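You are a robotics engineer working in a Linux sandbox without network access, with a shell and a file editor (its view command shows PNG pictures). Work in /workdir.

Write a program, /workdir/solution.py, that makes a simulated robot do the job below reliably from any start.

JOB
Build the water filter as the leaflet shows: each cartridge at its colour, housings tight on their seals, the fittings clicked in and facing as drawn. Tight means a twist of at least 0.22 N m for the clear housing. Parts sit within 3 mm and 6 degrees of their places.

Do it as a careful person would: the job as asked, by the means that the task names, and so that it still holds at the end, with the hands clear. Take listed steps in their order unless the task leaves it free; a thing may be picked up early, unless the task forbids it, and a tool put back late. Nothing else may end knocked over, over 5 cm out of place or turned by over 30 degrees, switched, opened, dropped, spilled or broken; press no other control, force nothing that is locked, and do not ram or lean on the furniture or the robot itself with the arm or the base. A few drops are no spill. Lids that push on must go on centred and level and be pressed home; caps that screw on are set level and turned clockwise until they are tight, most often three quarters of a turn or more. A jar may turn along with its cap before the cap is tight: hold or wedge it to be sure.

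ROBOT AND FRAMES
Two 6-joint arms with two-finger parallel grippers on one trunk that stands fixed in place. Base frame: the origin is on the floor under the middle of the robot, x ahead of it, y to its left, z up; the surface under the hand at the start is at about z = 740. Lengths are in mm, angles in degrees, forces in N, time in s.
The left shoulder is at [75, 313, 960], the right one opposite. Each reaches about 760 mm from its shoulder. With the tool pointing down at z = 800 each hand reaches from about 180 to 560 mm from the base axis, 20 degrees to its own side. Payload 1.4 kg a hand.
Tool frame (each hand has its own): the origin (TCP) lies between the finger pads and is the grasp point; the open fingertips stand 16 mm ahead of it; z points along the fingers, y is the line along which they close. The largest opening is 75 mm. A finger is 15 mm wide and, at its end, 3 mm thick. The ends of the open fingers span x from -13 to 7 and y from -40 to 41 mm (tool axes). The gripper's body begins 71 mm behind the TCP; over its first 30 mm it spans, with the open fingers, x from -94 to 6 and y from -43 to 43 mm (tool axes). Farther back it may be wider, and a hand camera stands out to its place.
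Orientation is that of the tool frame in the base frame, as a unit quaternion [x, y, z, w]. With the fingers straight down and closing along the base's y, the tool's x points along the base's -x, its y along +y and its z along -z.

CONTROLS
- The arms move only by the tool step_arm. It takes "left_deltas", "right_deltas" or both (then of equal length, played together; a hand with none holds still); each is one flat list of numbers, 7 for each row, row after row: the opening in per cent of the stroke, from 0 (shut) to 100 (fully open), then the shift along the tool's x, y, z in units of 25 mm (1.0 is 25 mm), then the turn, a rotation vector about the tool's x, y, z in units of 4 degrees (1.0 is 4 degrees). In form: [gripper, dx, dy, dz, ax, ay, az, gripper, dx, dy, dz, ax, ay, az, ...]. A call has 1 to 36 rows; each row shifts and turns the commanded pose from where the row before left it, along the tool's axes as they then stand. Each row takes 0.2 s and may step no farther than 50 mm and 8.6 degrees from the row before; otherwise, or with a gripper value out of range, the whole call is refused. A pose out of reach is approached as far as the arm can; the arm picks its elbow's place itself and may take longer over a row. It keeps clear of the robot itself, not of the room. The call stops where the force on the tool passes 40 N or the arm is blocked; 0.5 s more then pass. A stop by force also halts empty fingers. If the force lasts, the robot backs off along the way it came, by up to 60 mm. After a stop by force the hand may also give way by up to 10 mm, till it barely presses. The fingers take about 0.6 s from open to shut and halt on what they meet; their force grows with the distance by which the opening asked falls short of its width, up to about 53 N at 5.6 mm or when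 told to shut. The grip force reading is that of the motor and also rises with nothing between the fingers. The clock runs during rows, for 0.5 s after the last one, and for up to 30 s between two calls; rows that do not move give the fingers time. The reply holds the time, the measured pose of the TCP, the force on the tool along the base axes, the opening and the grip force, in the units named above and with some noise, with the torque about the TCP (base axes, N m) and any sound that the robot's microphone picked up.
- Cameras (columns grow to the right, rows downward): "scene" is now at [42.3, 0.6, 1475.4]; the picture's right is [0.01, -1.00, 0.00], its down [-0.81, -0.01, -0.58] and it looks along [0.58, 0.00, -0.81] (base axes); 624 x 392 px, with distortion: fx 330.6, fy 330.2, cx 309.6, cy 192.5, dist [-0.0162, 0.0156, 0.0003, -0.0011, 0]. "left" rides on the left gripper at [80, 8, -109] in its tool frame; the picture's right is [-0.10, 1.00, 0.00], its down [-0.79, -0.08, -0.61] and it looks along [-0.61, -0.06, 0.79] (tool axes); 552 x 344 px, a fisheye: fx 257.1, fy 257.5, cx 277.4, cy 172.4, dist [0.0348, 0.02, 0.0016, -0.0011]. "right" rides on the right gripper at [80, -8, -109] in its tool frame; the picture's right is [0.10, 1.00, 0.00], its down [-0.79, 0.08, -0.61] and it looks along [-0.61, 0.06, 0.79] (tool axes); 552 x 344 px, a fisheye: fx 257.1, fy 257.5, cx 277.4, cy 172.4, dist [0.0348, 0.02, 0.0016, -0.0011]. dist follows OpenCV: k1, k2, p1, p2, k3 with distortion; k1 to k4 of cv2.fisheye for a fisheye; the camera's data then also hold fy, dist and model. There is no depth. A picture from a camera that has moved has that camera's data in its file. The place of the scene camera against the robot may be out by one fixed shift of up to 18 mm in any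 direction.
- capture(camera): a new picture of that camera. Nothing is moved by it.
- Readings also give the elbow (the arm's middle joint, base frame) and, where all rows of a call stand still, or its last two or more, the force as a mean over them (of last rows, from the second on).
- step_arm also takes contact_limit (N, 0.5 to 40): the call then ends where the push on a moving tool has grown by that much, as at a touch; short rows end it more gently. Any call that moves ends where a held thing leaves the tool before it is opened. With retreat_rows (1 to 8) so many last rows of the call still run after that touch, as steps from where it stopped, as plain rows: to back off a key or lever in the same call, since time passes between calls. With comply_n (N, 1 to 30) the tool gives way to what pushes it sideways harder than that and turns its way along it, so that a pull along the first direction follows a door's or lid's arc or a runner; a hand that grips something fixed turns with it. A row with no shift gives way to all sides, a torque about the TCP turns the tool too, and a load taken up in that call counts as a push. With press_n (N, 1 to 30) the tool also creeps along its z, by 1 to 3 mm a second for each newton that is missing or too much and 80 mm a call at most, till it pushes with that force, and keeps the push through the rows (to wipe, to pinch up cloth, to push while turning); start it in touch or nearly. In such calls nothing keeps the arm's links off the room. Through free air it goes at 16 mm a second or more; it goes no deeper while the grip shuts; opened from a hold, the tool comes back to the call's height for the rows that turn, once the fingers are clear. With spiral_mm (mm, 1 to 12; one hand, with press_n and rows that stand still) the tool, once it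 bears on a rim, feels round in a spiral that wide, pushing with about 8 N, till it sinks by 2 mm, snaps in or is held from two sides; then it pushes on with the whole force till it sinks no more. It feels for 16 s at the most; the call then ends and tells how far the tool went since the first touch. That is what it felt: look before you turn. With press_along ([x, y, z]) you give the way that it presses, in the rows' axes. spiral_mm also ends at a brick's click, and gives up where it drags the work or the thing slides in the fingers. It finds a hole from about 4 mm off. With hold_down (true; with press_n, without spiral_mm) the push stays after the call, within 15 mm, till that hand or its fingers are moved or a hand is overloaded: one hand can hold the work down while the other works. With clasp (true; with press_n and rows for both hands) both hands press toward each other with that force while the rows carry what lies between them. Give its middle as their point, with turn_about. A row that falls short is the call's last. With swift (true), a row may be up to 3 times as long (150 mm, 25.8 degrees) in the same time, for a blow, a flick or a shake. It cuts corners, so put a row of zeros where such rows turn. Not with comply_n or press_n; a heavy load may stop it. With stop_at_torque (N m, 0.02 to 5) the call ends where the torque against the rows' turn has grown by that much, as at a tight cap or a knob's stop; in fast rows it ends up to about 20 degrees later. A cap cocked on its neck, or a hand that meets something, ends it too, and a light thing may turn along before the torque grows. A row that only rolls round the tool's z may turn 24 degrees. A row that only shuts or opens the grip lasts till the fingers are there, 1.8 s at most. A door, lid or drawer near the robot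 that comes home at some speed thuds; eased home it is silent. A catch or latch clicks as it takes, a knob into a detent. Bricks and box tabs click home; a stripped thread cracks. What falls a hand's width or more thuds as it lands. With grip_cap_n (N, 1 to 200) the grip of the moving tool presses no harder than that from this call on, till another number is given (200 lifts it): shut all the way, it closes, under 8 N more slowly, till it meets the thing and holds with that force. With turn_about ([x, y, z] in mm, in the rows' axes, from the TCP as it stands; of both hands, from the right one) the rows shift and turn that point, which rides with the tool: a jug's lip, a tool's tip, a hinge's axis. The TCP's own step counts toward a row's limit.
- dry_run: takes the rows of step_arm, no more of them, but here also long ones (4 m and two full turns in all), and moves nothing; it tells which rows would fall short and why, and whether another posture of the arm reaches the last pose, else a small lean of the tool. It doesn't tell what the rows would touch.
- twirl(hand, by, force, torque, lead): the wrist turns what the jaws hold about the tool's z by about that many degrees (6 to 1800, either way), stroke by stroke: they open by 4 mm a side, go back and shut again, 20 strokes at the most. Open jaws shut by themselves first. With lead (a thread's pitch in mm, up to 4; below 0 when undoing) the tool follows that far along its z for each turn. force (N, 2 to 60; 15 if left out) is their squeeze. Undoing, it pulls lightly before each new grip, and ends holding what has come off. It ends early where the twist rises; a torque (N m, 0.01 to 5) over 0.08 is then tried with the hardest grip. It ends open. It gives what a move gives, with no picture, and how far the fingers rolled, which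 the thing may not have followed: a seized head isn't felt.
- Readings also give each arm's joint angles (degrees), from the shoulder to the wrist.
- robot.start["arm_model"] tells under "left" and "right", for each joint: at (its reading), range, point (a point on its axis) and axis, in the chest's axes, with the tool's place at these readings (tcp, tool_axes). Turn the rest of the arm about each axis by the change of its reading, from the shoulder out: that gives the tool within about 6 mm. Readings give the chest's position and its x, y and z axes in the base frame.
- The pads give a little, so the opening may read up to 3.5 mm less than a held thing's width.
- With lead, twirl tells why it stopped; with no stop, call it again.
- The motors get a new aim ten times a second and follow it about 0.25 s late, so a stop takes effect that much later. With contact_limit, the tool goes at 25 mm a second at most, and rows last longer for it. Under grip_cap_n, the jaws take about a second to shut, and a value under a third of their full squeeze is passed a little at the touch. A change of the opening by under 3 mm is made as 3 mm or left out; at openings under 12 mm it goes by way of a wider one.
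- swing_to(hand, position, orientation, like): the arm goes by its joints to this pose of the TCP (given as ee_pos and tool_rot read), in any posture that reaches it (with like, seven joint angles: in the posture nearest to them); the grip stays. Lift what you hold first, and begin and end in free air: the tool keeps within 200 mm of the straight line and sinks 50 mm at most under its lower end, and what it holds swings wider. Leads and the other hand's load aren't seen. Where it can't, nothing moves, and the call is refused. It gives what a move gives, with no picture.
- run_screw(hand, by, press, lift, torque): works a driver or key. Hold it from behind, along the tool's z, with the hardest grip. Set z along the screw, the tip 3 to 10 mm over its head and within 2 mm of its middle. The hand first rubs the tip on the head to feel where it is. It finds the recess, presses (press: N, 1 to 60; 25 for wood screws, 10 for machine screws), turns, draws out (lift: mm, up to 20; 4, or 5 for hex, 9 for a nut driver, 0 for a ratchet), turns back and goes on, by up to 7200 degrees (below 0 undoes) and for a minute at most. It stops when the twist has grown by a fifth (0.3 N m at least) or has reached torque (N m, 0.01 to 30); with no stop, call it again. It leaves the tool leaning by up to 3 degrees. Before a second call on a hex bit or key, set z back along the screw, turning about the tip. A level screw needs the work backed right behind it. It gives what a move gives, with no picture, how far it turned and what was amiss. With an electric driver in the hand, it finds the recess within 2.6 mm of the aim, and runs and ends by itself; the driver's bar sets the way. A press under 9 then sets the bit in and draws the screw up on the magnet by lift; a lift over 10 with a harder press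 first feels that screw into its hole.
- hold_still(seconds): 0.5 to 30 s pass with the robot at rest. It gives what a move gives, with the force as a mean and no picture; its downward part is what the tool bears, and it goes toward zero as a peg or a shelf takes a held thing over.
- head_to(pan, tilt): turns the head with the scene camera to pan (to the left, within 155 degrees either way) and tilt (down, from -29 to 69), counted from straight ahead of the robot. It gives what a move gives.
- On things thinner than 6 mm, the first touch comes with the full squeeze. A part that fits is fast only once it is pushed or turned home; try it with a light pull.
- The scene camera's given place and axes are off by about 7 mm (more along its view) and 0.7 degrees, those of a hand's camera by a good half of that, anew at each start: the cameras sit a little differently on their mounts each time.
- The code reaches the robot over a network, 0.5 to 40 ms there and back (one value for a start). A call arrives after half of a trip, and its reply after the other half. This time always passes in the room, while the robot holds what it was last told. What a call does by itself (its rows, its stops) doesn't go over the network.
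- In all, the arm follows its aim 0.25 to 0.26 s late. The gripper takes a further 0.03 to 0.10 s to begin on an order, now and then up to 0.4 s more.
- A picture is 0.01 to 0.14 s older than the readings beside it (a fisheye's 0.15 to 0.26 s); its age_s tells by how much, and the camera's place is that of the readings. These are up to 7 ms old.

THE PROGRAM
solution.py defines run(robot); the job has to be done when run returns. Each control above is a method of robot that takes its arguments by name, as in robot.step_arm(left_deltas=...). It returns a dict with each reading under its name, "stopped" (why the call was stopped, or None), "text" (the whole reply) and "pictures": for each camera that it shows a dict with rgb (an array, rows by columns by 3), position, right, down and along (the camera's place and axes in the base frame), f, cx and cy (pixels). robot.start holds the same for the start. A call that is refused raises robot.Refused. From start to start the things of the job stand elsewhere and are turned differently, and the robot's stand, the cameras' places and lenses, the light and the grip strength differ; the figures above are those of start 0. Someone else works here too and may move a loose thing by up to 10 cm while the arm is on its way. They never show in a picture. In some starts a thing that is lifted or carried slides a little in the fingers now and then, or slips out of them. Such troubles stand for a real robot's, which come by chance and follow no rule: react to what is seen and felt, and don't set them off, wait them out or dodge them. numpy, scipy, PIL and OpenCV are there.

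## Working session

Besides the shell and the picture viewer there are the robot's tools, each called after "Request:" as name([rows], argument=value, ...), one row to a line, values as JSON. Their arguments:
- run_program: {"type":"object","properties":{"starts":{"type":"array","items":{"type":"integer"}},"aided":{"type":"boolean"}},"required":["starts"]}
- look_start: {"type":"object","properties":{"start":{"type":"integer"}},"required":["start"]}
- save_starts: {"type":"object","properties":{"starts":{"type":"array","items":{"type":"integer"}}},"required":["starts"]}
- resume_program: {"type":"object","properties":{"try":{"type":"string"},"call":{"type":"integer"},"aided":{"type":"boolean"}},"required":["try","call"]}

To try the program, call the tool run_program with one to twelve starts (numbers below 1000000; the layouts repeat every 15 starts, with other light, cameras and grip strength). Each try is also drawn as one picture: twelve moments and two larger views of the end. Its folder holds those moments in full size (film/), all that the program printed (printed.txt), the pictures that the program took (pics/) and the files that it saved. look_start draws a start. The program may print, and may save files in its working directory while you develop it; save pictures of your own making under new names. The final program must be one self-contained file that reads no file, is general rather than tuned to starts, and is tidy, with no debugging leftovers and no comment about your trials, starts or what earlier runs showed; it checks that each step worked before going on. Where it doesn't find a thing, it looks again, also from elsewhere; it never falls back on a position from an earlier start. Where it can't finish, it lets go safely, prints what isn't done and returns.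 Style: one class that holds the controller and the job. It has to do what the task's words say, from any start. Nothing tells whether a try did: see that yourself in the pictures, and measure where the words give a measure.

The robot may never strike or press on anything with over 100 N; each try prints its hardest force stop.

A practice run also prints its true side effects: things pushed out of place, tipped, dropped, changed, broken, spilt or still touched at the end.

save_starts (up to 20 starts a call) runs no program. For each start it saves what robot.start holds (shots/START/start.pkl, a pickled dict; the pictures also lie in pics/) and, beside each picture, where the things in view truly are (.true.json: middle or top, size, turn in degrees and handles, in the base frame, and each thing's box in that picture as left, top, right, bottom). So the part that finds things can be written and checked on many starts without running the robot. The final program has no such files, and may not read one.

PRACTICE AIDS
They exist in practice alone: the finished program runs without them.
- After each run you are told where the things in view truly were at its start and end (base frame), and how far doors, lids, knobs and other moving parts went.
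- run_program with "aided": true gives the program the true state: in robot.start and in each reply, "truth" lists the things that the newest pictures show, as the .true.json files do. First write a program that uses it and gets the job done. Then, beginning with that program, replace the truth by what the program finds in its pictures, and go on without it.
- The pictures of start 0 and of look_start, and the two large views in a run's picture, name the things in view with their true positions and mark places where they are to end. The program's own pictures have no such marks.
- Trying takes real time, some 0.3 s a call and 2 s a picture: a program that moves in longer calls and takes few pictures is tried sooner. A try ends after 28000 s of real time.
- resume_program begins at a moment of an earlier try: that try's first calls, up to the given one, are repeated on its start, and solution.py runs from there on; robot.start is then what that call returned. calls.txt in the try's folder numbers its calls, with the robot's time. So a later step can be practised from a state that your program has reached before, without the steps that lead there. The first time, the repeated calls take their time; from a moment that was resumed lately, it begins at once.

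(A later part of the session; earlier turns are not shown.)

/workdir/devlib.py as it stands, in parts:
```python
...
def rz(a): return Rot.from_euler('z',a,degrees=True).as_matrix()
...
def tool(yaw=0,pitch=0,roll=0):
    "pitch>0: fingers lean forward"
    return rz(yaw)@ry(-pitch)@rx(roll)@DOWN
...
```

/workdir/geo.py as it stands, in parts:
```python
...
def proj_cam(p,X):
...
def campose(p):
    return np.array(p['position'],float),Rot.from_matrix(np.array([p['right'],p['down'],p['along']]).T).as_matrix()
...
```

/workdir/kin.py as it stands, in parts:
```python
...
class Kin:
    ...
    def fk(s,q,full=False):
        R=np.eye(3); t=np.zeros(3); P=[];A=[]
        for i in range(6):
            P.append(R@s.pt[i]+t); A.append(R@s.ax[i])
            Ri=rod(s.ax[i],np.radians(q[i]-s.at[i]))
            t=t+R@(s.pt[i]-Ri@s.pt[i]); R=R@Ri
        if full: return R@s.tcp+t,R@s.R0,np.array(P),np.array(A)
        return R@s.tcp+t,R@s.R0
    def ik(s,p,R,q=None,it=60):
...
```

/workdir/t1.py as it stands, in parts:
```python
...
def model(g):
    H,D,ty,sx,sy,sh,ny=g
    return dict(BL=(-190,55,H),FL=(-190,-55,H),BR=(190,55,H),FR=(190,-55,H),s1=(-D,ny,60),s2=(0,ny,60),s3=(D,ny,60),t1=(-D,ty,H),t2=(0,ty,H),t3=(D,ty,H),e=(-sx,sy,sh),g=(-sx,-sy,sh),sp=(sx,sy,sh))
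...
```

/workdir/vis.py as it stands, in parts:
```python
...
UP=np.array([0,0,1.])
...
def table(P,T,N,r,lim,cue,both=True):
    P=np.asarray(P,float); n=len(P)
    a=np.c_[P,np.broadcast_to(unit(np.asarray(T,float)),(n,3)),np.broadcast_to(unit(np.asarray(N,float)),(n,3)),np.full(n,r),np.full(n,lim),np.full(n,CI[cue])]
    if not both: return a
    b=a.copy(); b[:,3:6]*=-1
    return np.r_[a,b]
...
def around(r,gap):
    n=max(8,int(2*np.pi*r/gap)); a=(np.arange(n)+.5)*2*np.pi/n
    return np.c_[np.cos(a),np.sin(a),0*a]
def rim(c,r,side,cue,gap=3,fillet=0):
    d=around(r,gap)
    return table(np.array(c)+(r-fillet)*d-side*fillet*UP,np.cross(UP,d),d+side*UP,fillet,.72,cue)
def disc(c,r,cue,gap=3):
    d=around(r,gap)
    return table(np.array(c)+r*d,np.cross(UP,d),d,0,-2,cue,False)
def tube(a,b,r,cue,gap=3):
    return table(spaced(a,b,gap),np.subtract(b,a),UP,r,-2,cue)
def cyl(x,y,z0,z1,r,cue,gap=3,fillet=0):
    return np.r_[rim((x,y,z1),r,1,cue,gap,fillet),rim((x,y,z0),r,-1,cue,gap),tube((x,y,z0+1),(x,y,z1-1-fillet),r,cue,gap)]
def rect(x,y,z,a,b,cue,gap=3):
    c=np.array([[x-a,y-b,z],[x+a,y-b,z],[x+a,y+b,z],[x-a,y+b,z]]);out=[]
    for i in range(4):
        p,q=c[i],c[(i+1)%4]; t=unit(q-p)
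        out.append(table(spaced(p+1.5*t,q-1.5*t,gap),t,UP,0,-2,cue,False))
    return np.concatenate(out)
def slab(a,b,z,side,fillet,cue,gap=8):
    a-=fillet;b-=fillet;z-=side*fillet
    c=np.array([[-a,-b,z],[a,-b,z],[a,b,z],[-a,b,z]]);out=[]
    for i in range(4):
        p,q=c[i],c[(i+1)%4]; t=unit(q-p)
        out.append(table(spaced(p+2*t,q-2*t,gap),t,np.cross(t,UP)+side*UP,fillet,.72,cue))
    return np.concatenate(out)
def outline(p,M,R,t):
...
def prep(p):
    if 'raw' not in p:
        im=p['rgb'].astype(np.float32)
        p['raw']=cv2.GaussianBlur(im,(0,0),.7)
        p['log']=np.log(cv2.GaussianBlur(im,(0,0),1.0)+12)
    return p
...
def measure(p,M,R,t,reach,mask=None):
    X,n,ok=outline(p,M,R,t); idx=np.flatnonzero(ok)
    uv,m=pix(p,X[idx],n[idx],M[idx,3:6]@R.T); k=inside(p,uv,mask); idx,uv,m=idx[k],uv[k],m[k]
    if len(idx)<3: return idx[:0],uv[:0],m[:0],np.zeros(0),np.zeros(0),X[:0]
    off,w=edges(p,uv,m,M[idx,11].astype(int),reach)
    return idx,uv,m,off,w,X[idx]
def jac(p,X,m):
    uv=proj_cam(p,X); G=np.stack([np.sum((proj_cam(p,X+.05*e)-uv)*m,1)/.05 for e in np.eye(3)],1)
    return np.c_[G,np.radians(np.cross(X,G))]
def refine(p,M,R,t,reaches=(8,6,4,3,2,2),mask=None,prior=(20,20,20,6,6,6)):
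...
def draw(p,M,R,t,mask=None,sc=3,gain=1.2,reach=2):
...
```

View /workdir/tmp/a.png

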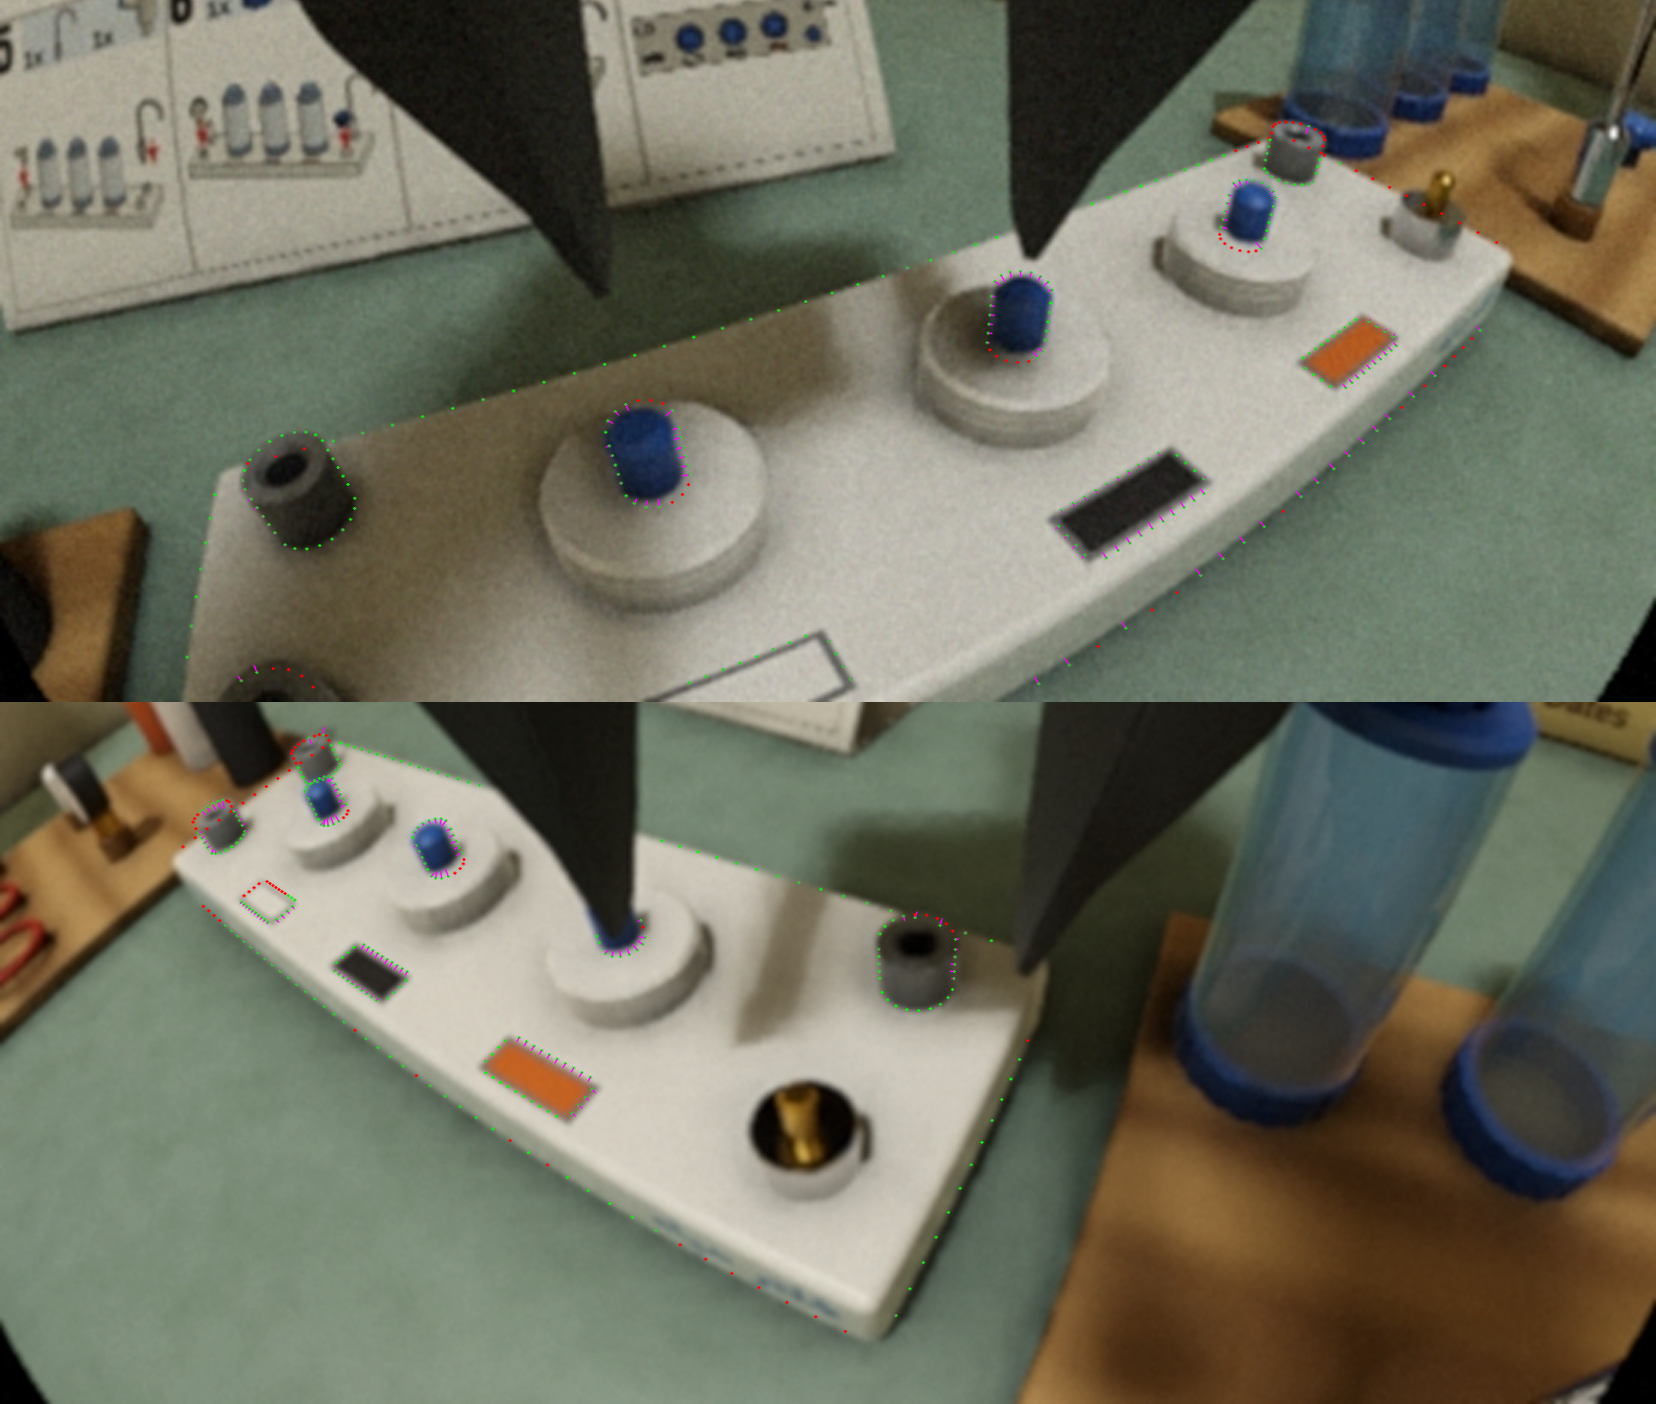

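```bash
cd /workdir; cat > ba.py <<'EOF'
from vis import *
def bundle(views,model,g,free,iters=((4,3),(3,3),(2,4)),names=None,fixpose=False):
    "views: dicts with pic,R,t,mask"
    g=np.array(g,float)
    for reach,n in iters:
      for _ in range(n):
        M=model(g); dM=[]
        for i in free:
            for e in (1e-3,-1e-3):
                g2=g.copy(); g2[i]+=e; M2=model(g2)
                if M2.shape==M.shape: dM.append((M2,e)); break
        S=np.zeros((len(free),)*2); b=np.zeros(len(free)); rms=[]
        for v in views:
            p=prep(v['pic'])
            if not fixpose: v['R'],v['t'],v['score'],_=refine(p,M,v['R'],v['t'],(reach,),v['mask'])
            idx,uv,m,off,w,X=measure(p,M,v['R'],v['t'],reach,v['mask'])
            if len(idx)<5: continue
            A=jac(p,X,m); B=np.stack([np.sum((proj_cam(p,outline(p,M2[idx],v['R'],v['t'])[0])-uv)*m,1)/e for M2,e in dM],1)
            ww=w/(1+(off/(.45*reach))**2)**2
            if fixpose: S+=B.T@(B*ww[:,None]); b+=B.T@(ww*off)
            else:
                Hi=np.linalg.inv(A.T@(A*ww[:,None])+1e-3*np.eye(6)); AB=A.T@(B*ww[:,None])
                S+=B.T@(B*ww[:,None])-AB.T@Hi@AB; b+=B.T@(ww*off)-AB.T@Hi@(A.T@(ww*off))
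            rms.append(np.sum(ww*off**2)/(np.sum(ww)+1e-9))
        g[free]+=np.clip(1.3*np.linalg.solve(S+.5*np.eye(len(free)),b),-2,2)
    print('rms',np.sqrt(np.mean(rms)).round(3),{(names[i] if names else i):round(float(g[i]),2) for i in range(len(g))})
    return g
def crease(c,r,cue,gap=3):
    d=around(r,gap)
    return table(np.array(c)+r*d,np.cross(UP,d),d-.6*UP,0,.55,cue,False)
EOF
cat > t3.py <<'EOF'
from ba import *
names='H fil D ty ta tb sx sy sh sr nh pr hr pf zb nr ny vx vy vr vh stem sth ph ia ib'.split()
def base(g):
    H,fil,D,ty,ta,tb,sx,sy,sh,sr,nh,pr,hr,pf,zb,nr,ny,vx,vy,vr,vh,stem,sth,ph,ia,ib=g
    return np.concatenate([slab(190,55,H,1,fil,'ungreen'),slab(190,55,zb,-1,fil,'ungreen'),
      *[cyl(u,ny,nh,ph,pr,'blue',2.5,pf) for u in(-D,0,D)],rect(0,ty,H,ta,tb,'dark'),rect(D,ty,H,ia,ib,'orange'),
      *[np.r_[cyl(u,v,H,sh,sr,'dark'),disc((u,v,sh),hr,'dark',2.5)] for u,v in((-sx,sy),(-sx,-sy),(sx,sy))],
      *[crease((u,ny,nh),nr,'bright') for u in(-D,0,D)], tube((vx,vy,vh+4),(vx,vy,sth-2),stem,'orange',2),rim((vx,vy,sth),stem,1,'orange',2),crease((vx,vy,vh),vr,'dark')])
g=[32,3,84,-42.5,16.5,6.5,160,30,47,10,45,6,4.5,1,1,22,0,160,-30,11,44,3.2,60,59.5,15.5,5.5]
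F=pickle.load(open('tmp/fit.pkl','rb'))
V=[dict(pic=v['e']['pic'],R=v['R'],t=v['t'],mask=v['mask'],key=k) for k,v in F.items() if v['n']>230]
g=bundle(V,base,g,[i for i in range(len(g)) if names[i] not in('H','fil')],names=names)
g=bundle(V,base,g,[i for i in range(len(g)) if names[i] not in('H',)],names=names,iters=((2,5),))
M=base(g)
cv2.imwrite('tmp/a.png',np.vstack([draw(v['pic'],M,v['R'],v['t'],v['mask'])[400:] for v in V if v['key'] in ((3,'left',0),(4,'right',0))]))
EOF
time python3 t3.py
```

```text
rms 0.306 {'H': 32.0, 'fil': 3.0, 'D': 85.0, 'ty': -43.43, 'ta': 17.71, 'tb': 5.94, 'sx': 160.24, 'sy': 29.28, 'sh': 47.11, 'sr': 9.98, 'nh': 44.9, 'pr': 6.01, 'hr': 4.83, 'pf': 3.55, 'zb': 3.6, 'nr': 22.29, 'ny': -1.0, 'vx': 160.04, 'vy': -28.96, 'vr': 11.43, 'vh': 45.49, 'stem': 3.74, 'sth': 56.61, 'ph': 60.37, 'ia': 17.82, 'ib': 6.35}
rms 0.283 {'H': 32.0, 'fil': 5.82, 'D': 84.66, 'ty': -43.3, 'ta': 17.62, 'tb': 5.87, 'sx': 159.49, 'sy': 28.93, 'sh': 46.69, 'sr': 10.08, 'nh': 44.47, 'pr': 6.01, 'hr': 4.79, 'pf': 3.64, 'zb': 1.63, 'nr': 22.1, 'ny': -0.86, 'vx': 159.39, 'vy': -28.77, 'vr': 11.37, 'vh': 45.42, 'stem': 3.75, 'sth': 56.49, 'ph': 59.93, 'ia': 17.74, 'ib': 6.28}
real	0m13.975s
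user	0m13.787s
sys	0m0.392s
```

View /workdir/tmp/a.png

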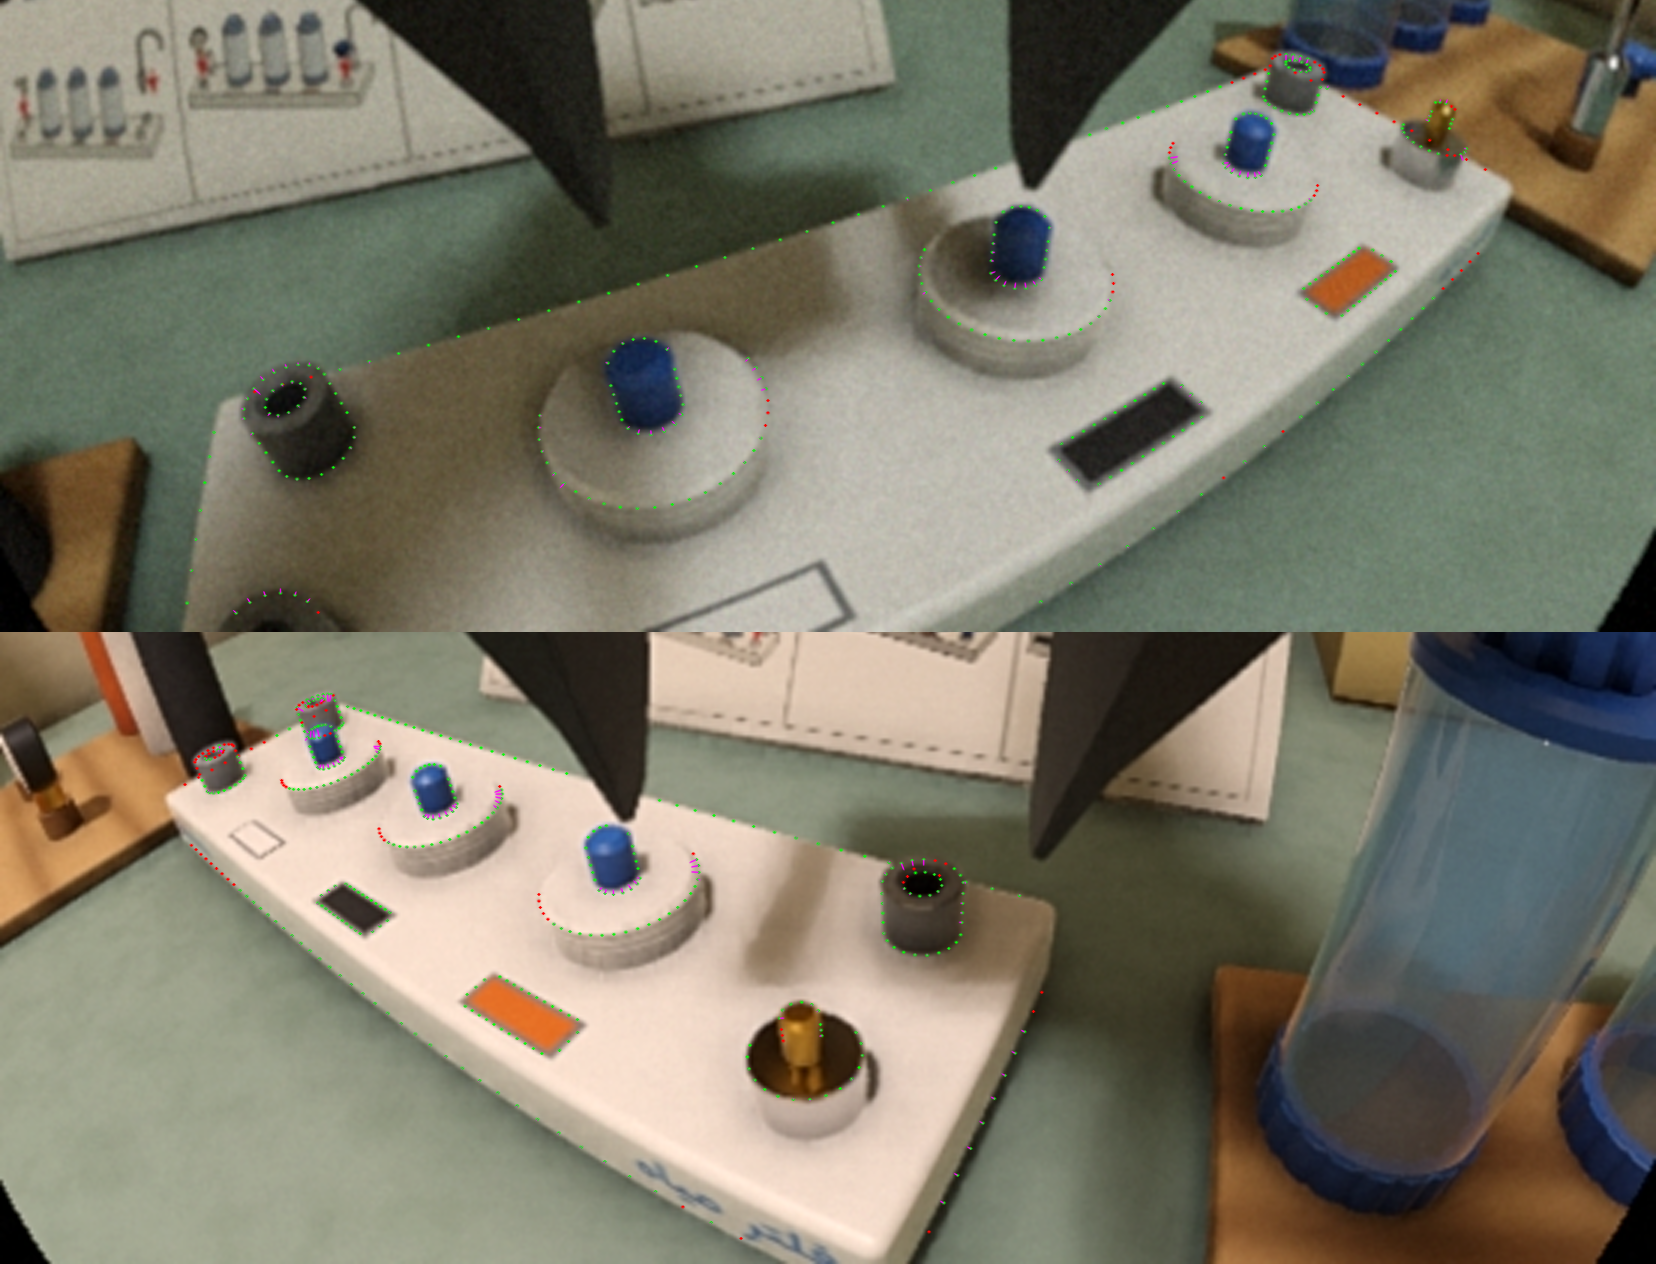

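```bash
cd /workdir; cat > t3.py <<'EOF'
from ba import *
names='H fil D ty ta tb sx sy sh sr nh pr hr pf zb nr ny vx vy vr vh stem sth ph ia ib A B nc sy2 hh sf'.split()
def base(g):
    H,fil,D,ty,ta,tb,sx,sy,sh,sr,nh,pr,hr,pf,zb,nr,ny,vx,vy,vr,vh,stem,sth,ph,ia,ib,A,B,nc,sy2,hh,sf=g
    return np.concatenate([slab(A,B,H,1,fil,'ungreen'),slab(A,B,zb,-1,fil,'ungreen'),
      *[cyl(u,ny,nh,ph,pr,'blue',2.5,pf) for u in(-D,0,D)],rect(0,ty,H,ta,tb,'dark'),rect(D,ty,H,ia,ib,'orange'),
      *[np.r_[cyl(u,v,H,sh,sr,'dark',3,sf),disc((u,v,hh),hr,'dark',2.5)] for u,v in((-sx,sy),(-sx,-sy2),(sx,sy))],
      *[crease((u,ny,nc),nr,'bright') for u in(-D,0,D)], tube((vx,vy,vh+4),(vx,vy,sth-2),stem,'orange',2),rim((vx,vy,sth),stem,1,'orange',2),crease((vx,vy,vh),vr,'dark')])
g=[32,4,85,-42.5,17.7,5.9,160,29,47,10,46,6,4.8,2,1,22.2,0,160,-29,11.4,45.5,3.7,57,60,17.8,6.3,190,55,45,29,47,1]
F=pickle.load(open('tmp/fit.pkl','rb'))
V=[dict(pic=v['e']['pic'],R=v['R'],t=v['t'],mask=v['mask'],key=k) for k,v in F.items() if v['n']>230]
g=bundle(V,base,g,[i for i in range(len(g)) if names[i] not in('ph','D')],names=names,iters=((3,3),(2,10)))
g=bundle(V,base,g,[i for i in range(len(g)) if names[i] not in('ph','D')],names=names,iters=((2,10),))
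EOF
time python3 t3.py
```

```text
rms 0.244 {'H': 31.92, 'fil': 4.29, 'D': 85.0, 'ty': -42.48, 'ta': 17.67, 'tb': 5.9, 'sx': 160.15, 'sy': 30.1, 'sh': 41.34, 'sr': 10.11, 'nh': 46.08, 'pr': 6.1, 'hr': 4.82, 'pf': 3.76, 'zb': 3.92, 'nr': 21.98, 'ny': 0.11, 'vx': 159.99, 'vy': -27.92, 'vr': 11.4, 'vh': 45.48, 'stem': 3.77, 'sth': 56.6, 'ph': 60.0, 'ia': 17.81, 'ib': 6.31, 'A': 190.28, 'B': 55.03, 'nc': 44.26, 'sy2': 27.92, 'hh': 46.61, 'sf': -8.11}
rms 0.244 {'H': 31.92, 'fil': 4.29, 'D': 85.0, 'ty': -42.47, 'ta': 17.68, 'tb': 5.9, 'sx': 160.15, 'sy': 30.1, 'sh': 41.44, 'sr': 10.11, 'nh': 46.08, 'pr': 6.1, 'hr': 4.82, 'pf': 3.76, 'zb': 3.93, 'nr': 21.98, 'ny': 0.11, 'vx': 159.99, 'vy': -27.92, 'vr': 11.4, 'vh': 45.48, 'stem': 3.77, 'sth': 56.6, 'ph': 60.0, 'ia': 17.8, 'ib': 6.31, 'A': 190.28, 'B': 55.03, 'nc': 44.26, 'sy2': 27.92, 'hh': 46.61, 'sf': -8.02}
real	0m23.279s
user	0m23.062s
sys	0m0.416s
```

```bash
cd /workdir; cat > mdl.py <<'EOF'
from ba import *
def base_model():
    H=32
    return np.concatenate([slab(190.2,55,H,1,4.2,'ungreen'),slab(190.2,55,3.8,-1,4.2,'ungreen'),
      *[cyl(u,0,46,60,6.1,'blue',2.5,3.7) for u in(-85,0,85)],rect(0,-42.5,H,17.7,5.9,'dark'),rect(85,-42.5,H,17.8,6.3,'orange'),
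      *[np.r_[rim((u,v,H),10.1,-1,'dark'),tube((u,v,H+1),(u,v,44),10.1,'dark'),disc((u,v,46.6),4.8,'dark',2.5)] for u,v in((-160,30),(-160,-28),(160,30))],
      *[crease((u,0,44.3),22,'bright',5) for u in(-85,0,85)], tube((160,-28,49),(160,-28,55),3.8,'orange',2),crease((160,-28,45.5),11.4,'dark')])
EOF
cat > t4.py <<'EOF'
from mdl import *
from kin import *
F=pickle.load(open('tmp/fit.pkl','rb')); M=base_model()
for k,v in F.items():
    p=prep(v['e']['pic']); v['R'],v['t'],v['score'],v['H']=refine(p,M,v['R'],v['t'],(4,3,2,2,2),v['mask']); p.pop('raw');p.pop('log')
pickle.dump(F,open('tmp/fit2.pkl','wb'))
EOF
python3 t4.py
cat > t5.py <<'EOF'
from mdl import *
from kin import *
np.set_printoptions(suppress=True,linewidth=200,precision=2)
F=pickle.load(open('tmp/fit2.pkl','rb'))
def grav(K,q):
    p,R,P,A=K.fk(q,True); g=np.array([0,0,-9.81])
    ms=[(1.3,(P[1]+P[2])/2,2),(1.0,(P[2]+P[3])/2,3),(.4,(P[3]+P[4])/2,4),(.4,P[5],5),(.7,p+R@[-35,0,-85],6)]
    return np.array([sum(np.dot(np.cross((c-P[j])/1000,m*g),A[j]) for m,c,n in ms if j<n) for j in range(6)])
for s in (0,3,4):
  st=pickle.load(open(f'runs/005_start{s}/log.pkl','rb'))['start']
  b=[t for t in st['truth'] if t['name']=='filter base'][0]; c0=np.array([*b['centre'][:2],740]); R0=rz(b['yaw'])
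  for h in('left','right'):
    K=Kin(st,h); V=[v for k,v in F.items() if k[:2]==(s,h)]
    Q=np.array([np.array(v['e']['state'][h+'_joint angles'])[J] for v in V]); G=np.array([grav(K,q) for q in Q])
    dirs=np.sign(np.diff(Q,axis=0,prepend=Q[:1]))
    def res(x,mode,raw=False):
        out=[]
        for v,q,g,dr in zip(V,Q,G,dirs):
            if v['n']<200: continue
            dq=x[:6].copy()
            if 'g' in mode: dq+=x[12:18]*g
            if 'b' in mode: dq+=x[18:24]*dr
            p,R=K.fk(q); p2,R2=K.fk(q+dq); c,C=campose(v['e']['pic'])
            cl,Cl=R.T@(c-p)+x[6:9],Rot.from_rotvec(np.radians(x[9:12])).as_matrix()@R.T@C
            c2,C2=p2+R2@cl,R2@Cl
            Rm,tm=C2.T@R0,C2.T@(c0-c2)
            D=Rm@v['R'].T; e=np.r_[tm-D@v['t'],np.degrees(Rot.from_matrix(D).as_rotvec())]
            if raw: out.append(e)
            else:
                Cv=np.linalg.inv(v['H']/0.5**2)+np.diag([.3]*3+[.1]*3)**2
                out+=list(np.linalg.cholesky(np.linalg.inv(Cv)).T@e)
        if raw: return np.array(out)
        return np.r_[out,x[:6]/3,x[6:9]/4,x[9:12]/.5,x[12:18]/1,x[18:24]/1]
    for mode in ('','g','gb'):
        r=least_squares(res,np.zeros(24),args=(mode,),loss='soft_l1'); e=res(r.x,mode,True)
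        print(s,h,mode.ljust(2),'rms',e.std(0),'off',r.x[:6],'cam',r.x[6:12],('g',r.x[12:18]) if 'g' in mode else '',r.x[18:] if 'b' in mode else '')
print(G.mean(0),G.std(0))
EOF
time python3 t5.py
```

```text
0 left    rms [0.87 0.41 0.41 0.12 0.14 0.14] off [ 0.46 -0.53  1.23 -2.14  1.09  1.1 ] cam [ 0.85 -2.82 -3.55 -0.37 -0.69  0.05]  
0 left g  rms [0.79 0.28 0.39 0.08 0.13 0.13] off [ 0.59 -2.    1.48 -2.22  1.41  1.21] cam [ 0.07 -2.57 -1.36 -0.16 -0.6   0.04] ('g', array([-0.  ,  0.1 ,  0.02,  0.31,  0.79,  0.17])) 
0 left gb rms [0.58 0.24 0.32 0.07 0.08 0.14] off [ 0.74 -1.78  1.82 -1.98  1.46  1.32] cam [ 0.49 -1.52 -1.23 -0.12 -0.72  0.01] ('g', array([ 0.  ,  0.1 , -0.12,  0.42,  0.64,  0.14])) [-0.11 -0.02 -0.02 -0.01 -0.08 -0.01]
0 right    rms [1.2  0.61 0.73 0.16 0.16 0.18] off [ 0.35 -0.39  0.41 -0.58  0.31 -0.13] cam [ 3.97  3.56 -0.34  1.29 -1.19 -0.09]  
0 right g  rms [1.25 0.55 0.69 0.12 0.15 0.17] off [ 0.46 -2.36  2.1  -0.98  1.02  0.01] cam [ 4.69  3.37  2.11  0.71 -1.08 -0.09] ('g', array([ 0.  ,  0.14, -0.3 ,  0.84,  0.71,  0.2 ])) 
0 right gb rms [0.63 0.45 0.61 0.1  0.1  0.16] off [ 0.51 -2.74  1.82 -0.92  0.99  0.04] cam [ 4.8   2.85  1.09  0.81 -0.97 -0.11] ('g', array([ 0.  ,  0.19, -0.26,  0.55,  0.47,  0.23])) [-0.15 -0.04  0.01 -0.02 -0.08 -0.1 ]
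3 left    rms [1.03 0.36 0.4  0.16 0.16 0.11] off [ 0.06  0.05  0.34 -0.53  1.44  3.19] cam [-1.55 -4.05  5.79 -0.32 -0.66  0.02]  
3 left g  rms [0.97 0.3  0.37 0.1  0.16 0.11] off [ 0.19 -0.96  0.15 -0.43  1.61  3.31] cam [-1.76 -3.52  8.44 -0.25 -0.67  0.01] ('g', array([0.  , 0.06, 0.04, 0.46, 0.75, 0.04])) 
3 left gb rms [0.53 0.27 0.25 0.09 0.08 0.11] off [ 0.32 -0.67  0.25 -0.3   1.7   3.42] cam [-1.45 -2.62  8.18 -0.17 -0.71 -0.01] ('g', array([ 0.  ,  0.05, -0.03,  0.52,  0.6 ,  0.01])) [-0.15 -0.01 -0.01 -0.01 -0.08 -0.04]
3 right    rms [1.05 0.47 0.29 0.2  0.2  0.11] off [-0.87  0.75 -0.29 -0.95 -2.67 -2.78] cam [ 4.43  1.87 -0.39  1.24 -0.21 -0.12]  
3 right g  rms [0.92 0.42 0.27 0.09 0.16 0.08] off [-0.67 -1.04 -0.82 -0.82 -1.59 -2.57] cam [ 3.73  1.78  3.57  0.32 -0.17 -0.13] ('g', array([-0.  ,  0.1 ,  0.17,  0.48,  1.17,  0.25])) 
3 right gb rms [0.38 0.31 0.22 0.08 0.16 0.06] off [-0.54 -1.7  -0.78 -0.79 -1.52 -2.46] cam [ 3.37  0.76  3.98  0.26 -0.17 -0.09] ('g', array([-0.  ,  0.16,  0.18,  0.44,  0.69,  0.17])) [-0.11 -0.06 -0.01 -0.01 -0.06 -0.07]
4 left    rms [2.38 1.5  0.64 0.15 0.14 0.13] off [-1.64  2.28 -1.9   3.36 -0.42  0.41] cam [-7.79 -6.59 -4.23  1.6  -0.39  0.08]  
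4 left g  rms [2.4  1.01 0.71 0.14 0.14 0.16] off [-1.81  4.11 -5.64  3.84 -0.83  0.28] cam [-5.8  -7.11 -3.96  1.27 -0.78  0.07] ('g', array([ 0.  , -0.13,  0.5 ,  0.39,  0.86, -0.01])) 
4 left gb rms [1.67 0.9  0.67 0.13 0.14 0.14] off [-1.53  3.3  -7.71  4.51 -0.89  0.59] cam [-7.83 -6.06 -2.24  1.18 -1.16  0.06] ('g', array([-0.  , -0.08,  0.93, -0.02,  0.72,  0.03])) [-0.21 -0.02  0.06 -0.08 -0.15 -0.08]
4 right    rms [0.96 0.53 0.38 0.14 0.18 0.13] off [-0.92 -0.06  0.53 -0.88 -2.73 -1.41] cam [ 0.26  6.23 -0.3   1.1  -0.39 -0.12]  
4 right g  rms [0.94 0.44 0.37 0.11 0.15 0.12] off [-0.81 -1.6   1.56 -0.98 -1.99 -1.27] cam [ 0.27  6.11  1.85  0.48 -0.45 -0.12] ('g', array([-0.  ,  0.11, -0.17,  0.52,  0.98,  0.17])) 
4 right gb rms [0.43 0.38 0.26 0.1  0.12 0.14] off [-0.59 -1.7   1.42 -0.88 -1.84 -1.04] cam [ 0.48  4.34  2.13  0.4  -0.45 -0.13] ('g', array([-0.  ,  0.12, -0.17,  0.56,  0.58,  0.14])) [-0.12 -0.01  0.    0.01 -0.06 -0.1 ]
[ 0.   10.96  5.5   0.94 -0.07  0.  ] [0.   0.58 0.22 0.29 0.07 0.  ]
real	0m48.653s
user	0m48.739s
sys	0m0.076s
```

```bash
cd /workdir; cat > dev2.py <<'EOF'
from kin import *
import cv2
class Dev2:
    "tracks the commanded pose"
    def __init__(s,robot):
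        s.r=robot; s.last=robot.start; s.grip={'left':100,'right':100}; s.log=[]; s.n=0; s.rec=[]
        s.K={h:Kin(robot.start,h) for h in s.grip}
        s.cmd={h:(s.K[h].tcp.copy(),s.K[h].R0.copy()) for h in s.grip}
        s.f=open('out.txt','w')
    def say(s,*a):
        with np.printoptions(suppress=True,precision=2,linewidth=220): print(*a,file=s.f,flush=True)
    def q(s,h): return np.array(s.last[h+'_joint angles'])[J]
    def pose(s,h): return np.array(s.last[h+'_ee_pos']),Rot.from_quat(s.last[h+'_tool_rot']).as_matrix()
    def rows(s,h,poses):
        out=[]; p0,R0=s.cmd[h]
        for p,R in poses:
            out.append([s.grip[h],*(R0.T@(p-p0)/25),*(np.degrees(Rot.from_matrix(R0.T@R).as_rotvec())/4)]); p0,R0=p,R
        s.cmd[h]=(p0,R0); return out
    def line(s,h,p,R,step=30,astep=6):
        p0,R0=s.cmd[h]; p=np.array(p,float); w=Rot.from_matrix(R0.T@R).as_rotvec()
        n=max(1,int(np.ceil(max(np.linalg.norm(p-p0)/step,np.degrees(np.linalg.norm(w))/astep))))
        return [(p0+(p-p0)*i/n,R0@Rot.from_rotvec(w*i/n).as_matrix()) for i in range(1,n+1)]
    def play(s,h,poses,rest=0,**k):
        rows=s.rows(h,poses)+[[s.grip[h],0,0,0,0,0,0]]*rest
        for i in range(0,len(rows),36):
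            s.last=s.r.step_arm(**{h+'_deltas':[float(x) for r in rows[i:i+36] for x in r]},**k)
            if s.last['stopped']: s.say('STOP',s.last['stopped']); break
        return s.last
    def move(s,h,p,R,rest=0,step=30,**k): return s.play(h,s.line(h,p,R,step),rest,**k)
    def lag(s,h):
        q=s.q(h); qc,e=s.K[h].ik(*s.cmd[h],q); return qc-q
    def tau(s,h):
        p,R,P,A=s.K[h].fk(s.q(h),True); F=np.array(s.last.get(h+'_mean force',s.last[h+'_wrist_force'])); T=np.array(s.last[h+'_wrist_torque'])
        return np.cross(A,p-P)@F/1000+A@T
    def snap(s,h,tag=''):
        r=s.r.capture(camera=h); p=r['pictures'][h]
        s.log.append(dict(tag=tag,cam=h,pic=p,state={k:v for k,v in s.last.items() if k not in('pictures','text')},truth=r.get('truth')))
        cv2.imwrite(f'x{s.n:03d}_{tag}.png',p['rgb'][...,::-1]); s.n+=1
        return p
    def save(s):
        pickle.dump(dict(log=s.log,start=s.r.start,rec=s.rec),open('log.pkl','wb'))
EOF
cat > solution.py <<'EOF'
import sys; sys.path.insert(0,'/workdir')
from dev2 import *
def run(robot):
    d=Dev2(robot); rng=np.random.default_rng(0)
    try:
        for h,sg in (('left',1),('right',-1)):
            K=d.K[h]; home=d.cmd[h]
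            d.move(h,[330,sg*200,980],tool(-sg*20,15))
            d.move(h,[490,sg*60,900],tool(-sg*25,30),1)
            d.say(h,'arrive',d.lag(h),d.tau(h))
            q0,_=K.ik(*d.cmd[h],d.q(h))
            for amp,n,rest in ((3,3,0),(3,3,3),(3,1,3),(1.5,3,0),(1.5,1,0),(1.0,1,0)):
                for k in range(2):
                    sgn=rng.choice([-1,1],6)
                    for s2 in (1,-1):
                        qa,_=K.ik(*d.cmd[h],d.q(h)); qb=q0+amp*sgn*s2*.5
                        d.play(h,[K.fk(qa+(qb-qa)*i/n) for i in range(1,n+1)],rest)
                        d.say(amp,n,rest,'move',qb-qa,'lag',d.lag(h),'tau',d.tau(h))
                        d.rec.append((h,qb-qa,d.lag(h),d.tau(h)))
            # fingers at several openings
            d.move(h,[480,sg*60,960],tool(0,70),1)
            for g in (100,75,50,25,0,100):
                d.grip[h]=g; d.play(h,[],3); d.snap(h,f'g{g}'); d.say(g,d.last[h+'_width'],d.last[h+'_finger_force'])
            d.move(h,[330,sg*200,980],tool(-sg*20,15))
            d.move(h,[300,sg*130,800],tool(-sg*20,15),2)
            d.say('over table',d.lag(h),d.pose(h)[0],d.last[h+'_mean force'])
            for lim in (4,):
                d.move(h,[300,sg*130,740],tool(-sg*20,15),step=4,contact_limit=lim)
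                d.say(d.last['text'] if h=='left' else ''); 
                for i in range(3):
                    d.play(h,[],3); d.say(d.pose(h)[0],d.last[h+'_mean force'],d.tau(h))
                d.cmd[h]=d.pose(h)
                d.move(h,[300,sg*130,800],tool(-sg*20,15),2)
                d.say('back',d.lag(h),d.pose(h)[0],d.last[h+'_mean force'],d.tau(h))
            d.move(h,[330,sg*200,980],tool(-sg*20,15))
            d.move(h,[260,sg*460,980],tool(0,0))
    finally: d.save()
EOF
```

```text
(no output)
```

Request:
run_program(starts=[0,3])

```text
start 0: the program crashed; ended at 20 s after 14 calls; force stops 0; side effects: none; picture: runs/006_start0/film.png
truly, at the start (base frame, mm): filter base middle [506.0, 53.0, 770.0], turned -78.0 degrees; red seal middle [373.0, 484.0, 762.0], turned -91.0 degrees; sediment cartridge middle [555.0, 396.0, 802.0], turned -91.0 degrees; red seal middle [371.0, 400.0, 762.0], turned -91.0 degrees; carbon cartridge middle [553.0, 312.0, 802.0], turned -91.0 degrees; red seal middle [369.0, 316.0, 762.0], turned -91.0 degrees; mineral cartridge middle [557.0, 480.0, 802.0], turned -91.0 degrees; clear housing middle [531.0, -212.0, 819.0], turned -94.0 degrees; clear housing middle [526.0, -296.0, 819.0], turned -94.0 degrees; clear housing middle [521.0, -380.0, 819.0], turned -94.0 degrees; inlet elbow middle [464.0, 457.0, 776.0], turned -91.0 degrees; pressure gauge middle [462.0, 348.0, 787.0], turned -91.0 degrees; swan-neck spout middle [408.0, -258.0, 827.0], turned -94.0 degrees; tap wheel middle [402.0, -359.0, 764.0], turned -94.0 degrees; housing board middle [466.0, -293.0, 754.0], turned -94.0 degrees; cartridge board middle [463.0, 398.0, 754.0], turned -91.0 degrees
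truly, at the end (base frame, mm): filter base middle [506.0, 53.0, 770.0], turned -78.0 degrees; red seal middle [373.0, 484.0, 762.0], turned -91.0 degrees; sediment cartridge middle [555.0, 396.0, 802.0], turned -91.0 degrees; red seal middle [371.0, 400.0, 762.0], turned -91.0 degrees; carbon cartridge middle [553.0, 312.0, 802.0], turned -91.0 degrees; red seal middle [369.0, 316.0, 762.0], turned -91.0 degrees; mineral cartridge middle [557.0, 480.0, 802.0], turned -91.0 degrees; clear housing middle [531.0, -212.0, 819.0], turned -94.0 degrees; clear housing middle [526.0, -296.0, 819.0], turned -94.0 degrees; clear housing middle [521.0, -380.0, 819.0], turned -94.0 degrees; inlet elbow middle [464.0, 457.0, 776.0], turned -91.0 degrees; pressure gauge middle [462.0, 348.0, 787.0], turned -91.0 degrees; swan-neck spout middle [408.0, -258.0, 827.0], turned -94.0 degrees; tap wheel middle [402.0, -359.0, 764.0], turned -94.0 degrees; filter leaflet middle [741.0, 101.0, 873.0], turned -96.0 degrees; housing board middle [466.0, -293.0, 754.0], turned -94.0 degrees
Traceback (most recent call last):
  File "solution.py", line 17, in run
    d.play(h,[K.fk(qa+(qb-qa)*i/n) for i in range(1,n+1)],rest)
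    ~~~~~~^^^^^^^^^^^^^^^^^^^^^^^^^^^^^^^^^^^^^^^^^^^^^^^^^^^^^
  File "/workdir/dev2.py", line 26, in play
    s.last=s.r.step_arm(**{h+'_deltas':[float(x) for r in rows[i:i+36] for x in r]},**k)
           ~~~~~~~~~~~~^^^^^^^^^^^^^^^^^^^^^^^^^^^^^^^^^^^^^^^^^^^^^^^^^^^^^^^^^^^^^^^^^
Refused: row 1 steps farther than a row can; nothing moved

start 3: the program crashed; ended at 21 s after 14 calls; force stops 0; side effects: none; picture: runs/006_start3/film.png
truly, at the start (base frame, mm): filter base middle [476.0, 0.0, 770.0], turned -95.0 degrees; red seal middle [352.0, 439.0, 762.0], turned -93.0 degrees; sediment cartridge middle [532.0, 346.0, 802.0], turned -93.0 degrees; red seal middle [348.0, 355.0, 762.0], turned -93.0 degrees; carbon cartridge middle [528.0, 262.0, 802.0], turned -93.0 degrees; red seal middle [344.0, 271.0, 762.0], turned -93.0 degrees; mineral cartridge middle [536.0, 430.0, 802.0], turned -93.0 degrees; clear housing middle [514.0, -261.0, 819.0], turned -94.0 degrees; clear housing middle [509.0, -344.0, 819.0], turned -94.0 degrees; clear housing middle [504.0, -428.0, 819.0], turned -94.0 degrees; inlet elbow middle [443.0, 409.0, 776.0], turned -93.0 degrees; pressure gauge middle [438.0, 300.0, 787.0], turned -93.0 degrees; swan-neck spout middle [391.0, -306.0, 827.0], turned -94.0 degrees; tap wheel middle [385.0, -407.0, 764.0], turned -94.0 degrees; housing board middle [449.0, -341.0, 754.0], turned -94.0 degrees; cartridge board middle [440.0, 350.0, 754.0], turned -93.0 degrees
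truly, at the end (base frame, mm): filter base middle [476.0, 0.0, 770.0], turned -95.0 degrees; red seal middle [352.0, 439.0, 762.0], turned -93.0 degrees; sediment cartridge middle [532.0, 346.0, 802.0], turned -93.0 degrees; red seal middle [348.0, 355.0, 762.0], turned -93.0 degrees; carbon cartridge middle [528.0, 262.0, 802.0], turned -93.0 degrees; red seal middle [344.0, 271.0, 762.0], turned -93.0 degrees; mineral cartridge middle [536.0, 430.0, 802.0], turned -93.0 degrees; clear housing middle [514.0, -261.0, 819.0], turned -94.0 degrees; clear housing middle [509.0, -344.0, 819.0], turned -94.0 degrees; clear housing middle [504.0, -428.0, 819.0], turned -94.0 degrees; inlet elbow middle [443.0, 409.0, 776.0], turned -93.0 degrees; pressure gauge middle [438.0, 300.0, 787.0], turned -93.0 degrees; swan-neck spout middle [391.0, -306.0, 827.0], turned -94.0 degrees; tap wheel middle [385.0, -407.0, 764.0], turned -94.0 degrees; filter leaflet middle [772.0, 105.0, 873.0], turned -102.0 degrees; housing board middle [449.0, -341.0, 754.0], turned -94.0 degrees
Traceback (most recent call last):
  File "solution.py", line 17, in run
    d.play(h,[K.fk(qa+(qb-qa)*i/n) for i in range(1,n+1)],rest)
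    ~~~~~~^^^^^^^^^^^^^^^^^^^^^^^^^^^^^^^^^^^^^^^^^^^^^^^^^^^^^
  File "/workdir/dev2.py", line 26, in play
    s.last=s.r.step_arm(**{h+'_deltas':[float(x) for r in rows[i:i+36] for x in r]},**k)
           ~~~~~~~~~~~~^^^^^^^^^^^^^^^^^^^^^^^^^^^^^^^^^^^^^^^^^^^^^^^^^^^^^^^^^^^^^^^^^
Refused: row 1 steps farther than a row can; nothing moved
```

```bash
cd /workdir; ls runs; grep -v '^right_\|^chest\|^head' runs/006_start0/out.txt | head -56 | cut -c1-200; python3 -c "
import pickle,numpy as np
np.set_printoptions(suppress=True,precision=2,linewidth=200)
for s in (0,3):
  rec=pickle.load(open(f'runs/006_start{s}/log.pkl','rb'))['rec']
  for h in ('left','right'):
    m,l,t=[np.array([r[i] for r in rec if r[0]==h]) for i in (1,2,3)]
    o=[]
    for j in range(6):
        k=np.abs(m[:,j])>1.4
        a=np.linalg.lstsq(np.c_[np.sign(m[k,j]),np.ones(k.sum())],l[k,j],rcond=None)[0]
        o.append([*a,np.std(l[k,j]-a[0]*np.sign(m[k,j])),-np.polyfit(l[:,j],t[:,j],1)[0]])
    print(s,h,'band',np.array(o)[:,0],'bias',np.array(o)[:,1],'sd',np.array(o)[:,2],'Nm/deg',np.array(o)[:,3])
"
```

```text
002_start3
003_start0
004_start0
005_start0
005_start3
005_start4
006_start0
006_start3
left arrive [ 0.09  0.46 -0.22 -0.76  0.19  0.08] [-0.62  0.32  0.81  0.58  0.19 -0.06]
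3 3 0 move [ 1.5  1.5  1.5 -1.5 -1.5 -1.5] lag [ 0.19  0.56  0.88 -0.86 -0.61 -0.42] tau [-0.19 -0.48 -0.39 -0.13  0.08 -0.01]
3 3 0 move [-3. -3. -3.  3.  3.  3.] lag [-0.21 -1.34 -0.52  0.54  0.19  0.28] tau [-0.05  0.17  0.2   0.09  0.02 -0.02]
3 3 0 move [ 0.  0. -0.  0.  0.  0.] lag [-0.21 -1.34 -0.52  0.54  0.19  0.28] tau [ 0.09  0.34  0.22  0.02 -0.05  0.02]
3 3 0 move [ 3.  3.  3. -3. -3. -3.] lag [ 0.29  0.66  0.88 -0.96 -0.51 -0.22] tau [ 0.14 -0.25 -0.24 -0.1  -0.03  0.01]
3 3 3 move [-0.  0. -0.  3.  3.  3.] lag [0.29 0.56 0.18 0.34 0.49 0.48] tau [-0.04 -0.09  0.12  0.13  0.01 -0.02]
3 3 3 move [-3. -3. -3. -3. -3. -3.] lag [-0.21 -1.24 -0.42 -0.86 -0.41 -0.42] tau [-0.    0.36  0.21  0.05 -0.01  0.03]
3 3 3 move [ 3.  3. -0.  3.  3.  0.] lag [ 0.29  0.86 -0.42  0.74  0.69 -0.22] tau [ 0.11  0.35  0.8   0.56 -0.06  0.02]
3 3 3 move [-3. -3.  3. -3. -3.  3.] lag [-0.21 -1.14  0.38 -0.56 -0.51  0.18] tau [ 0.06 -0.22 -0.78 -0.58  0.01  0.03]
3 1 3 move [ 0.  3. -0.  0.  3.  0.] lag [-0.11  0.86  0.08  0.04  0.39  0.18] tau [ 0.   -0.21  0.15  0.23 -0.03 -0.03]
3 1 3 move [ 3. -3. -3.  3. -3. -3.] lag [ 0.39 -0.94 -1.32  0.64 -0.31 -0.32] tau [ 0.18  0.42  0.1  -0.1  -0.07  0.02]
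3 1 3 move [ 0.  0. -0.  0. -0.  3.] lag [ 0.29 -0.94 -0.62  0.44 -0.21  0.58] tau [-0.09  0.47  0.52  0.26  0.06  0.01]
0 left band [0.25 0.95 0.73 0.69 0.45 0.36] bias [ 0.04 -0.22 -0.02 -0.13 -0.02  0.01] sd [0.05 0.14 0.33 0.15 0.14 0.13] Nm/deg [-0.06  0.19  0.39 -0.23  0.04  0.02]Traceback (most recent call last):
  File "<string>", line 10, in <module>
    k=np.abs(m[:,j])>1.4
             ~^^^^^
IndexError: too many indices for array: array is 1-dimensional, but 2 were indexed
```

```bash
cd /workdir; python3 - <<'EOF'
s=open('solution.py').read()
s=s.replace("((3,3,0),(3,3,3),(3,1,3),(1.5,3,0),(1.5,1,0),(1.0,1,0))","((3,3,0),(3,8,3),(3,2,0),(3,12,0),(2,6,0),(2,1,0))")
open('solution.py','w').write(s)
EOF
```

```text
(no output)
```

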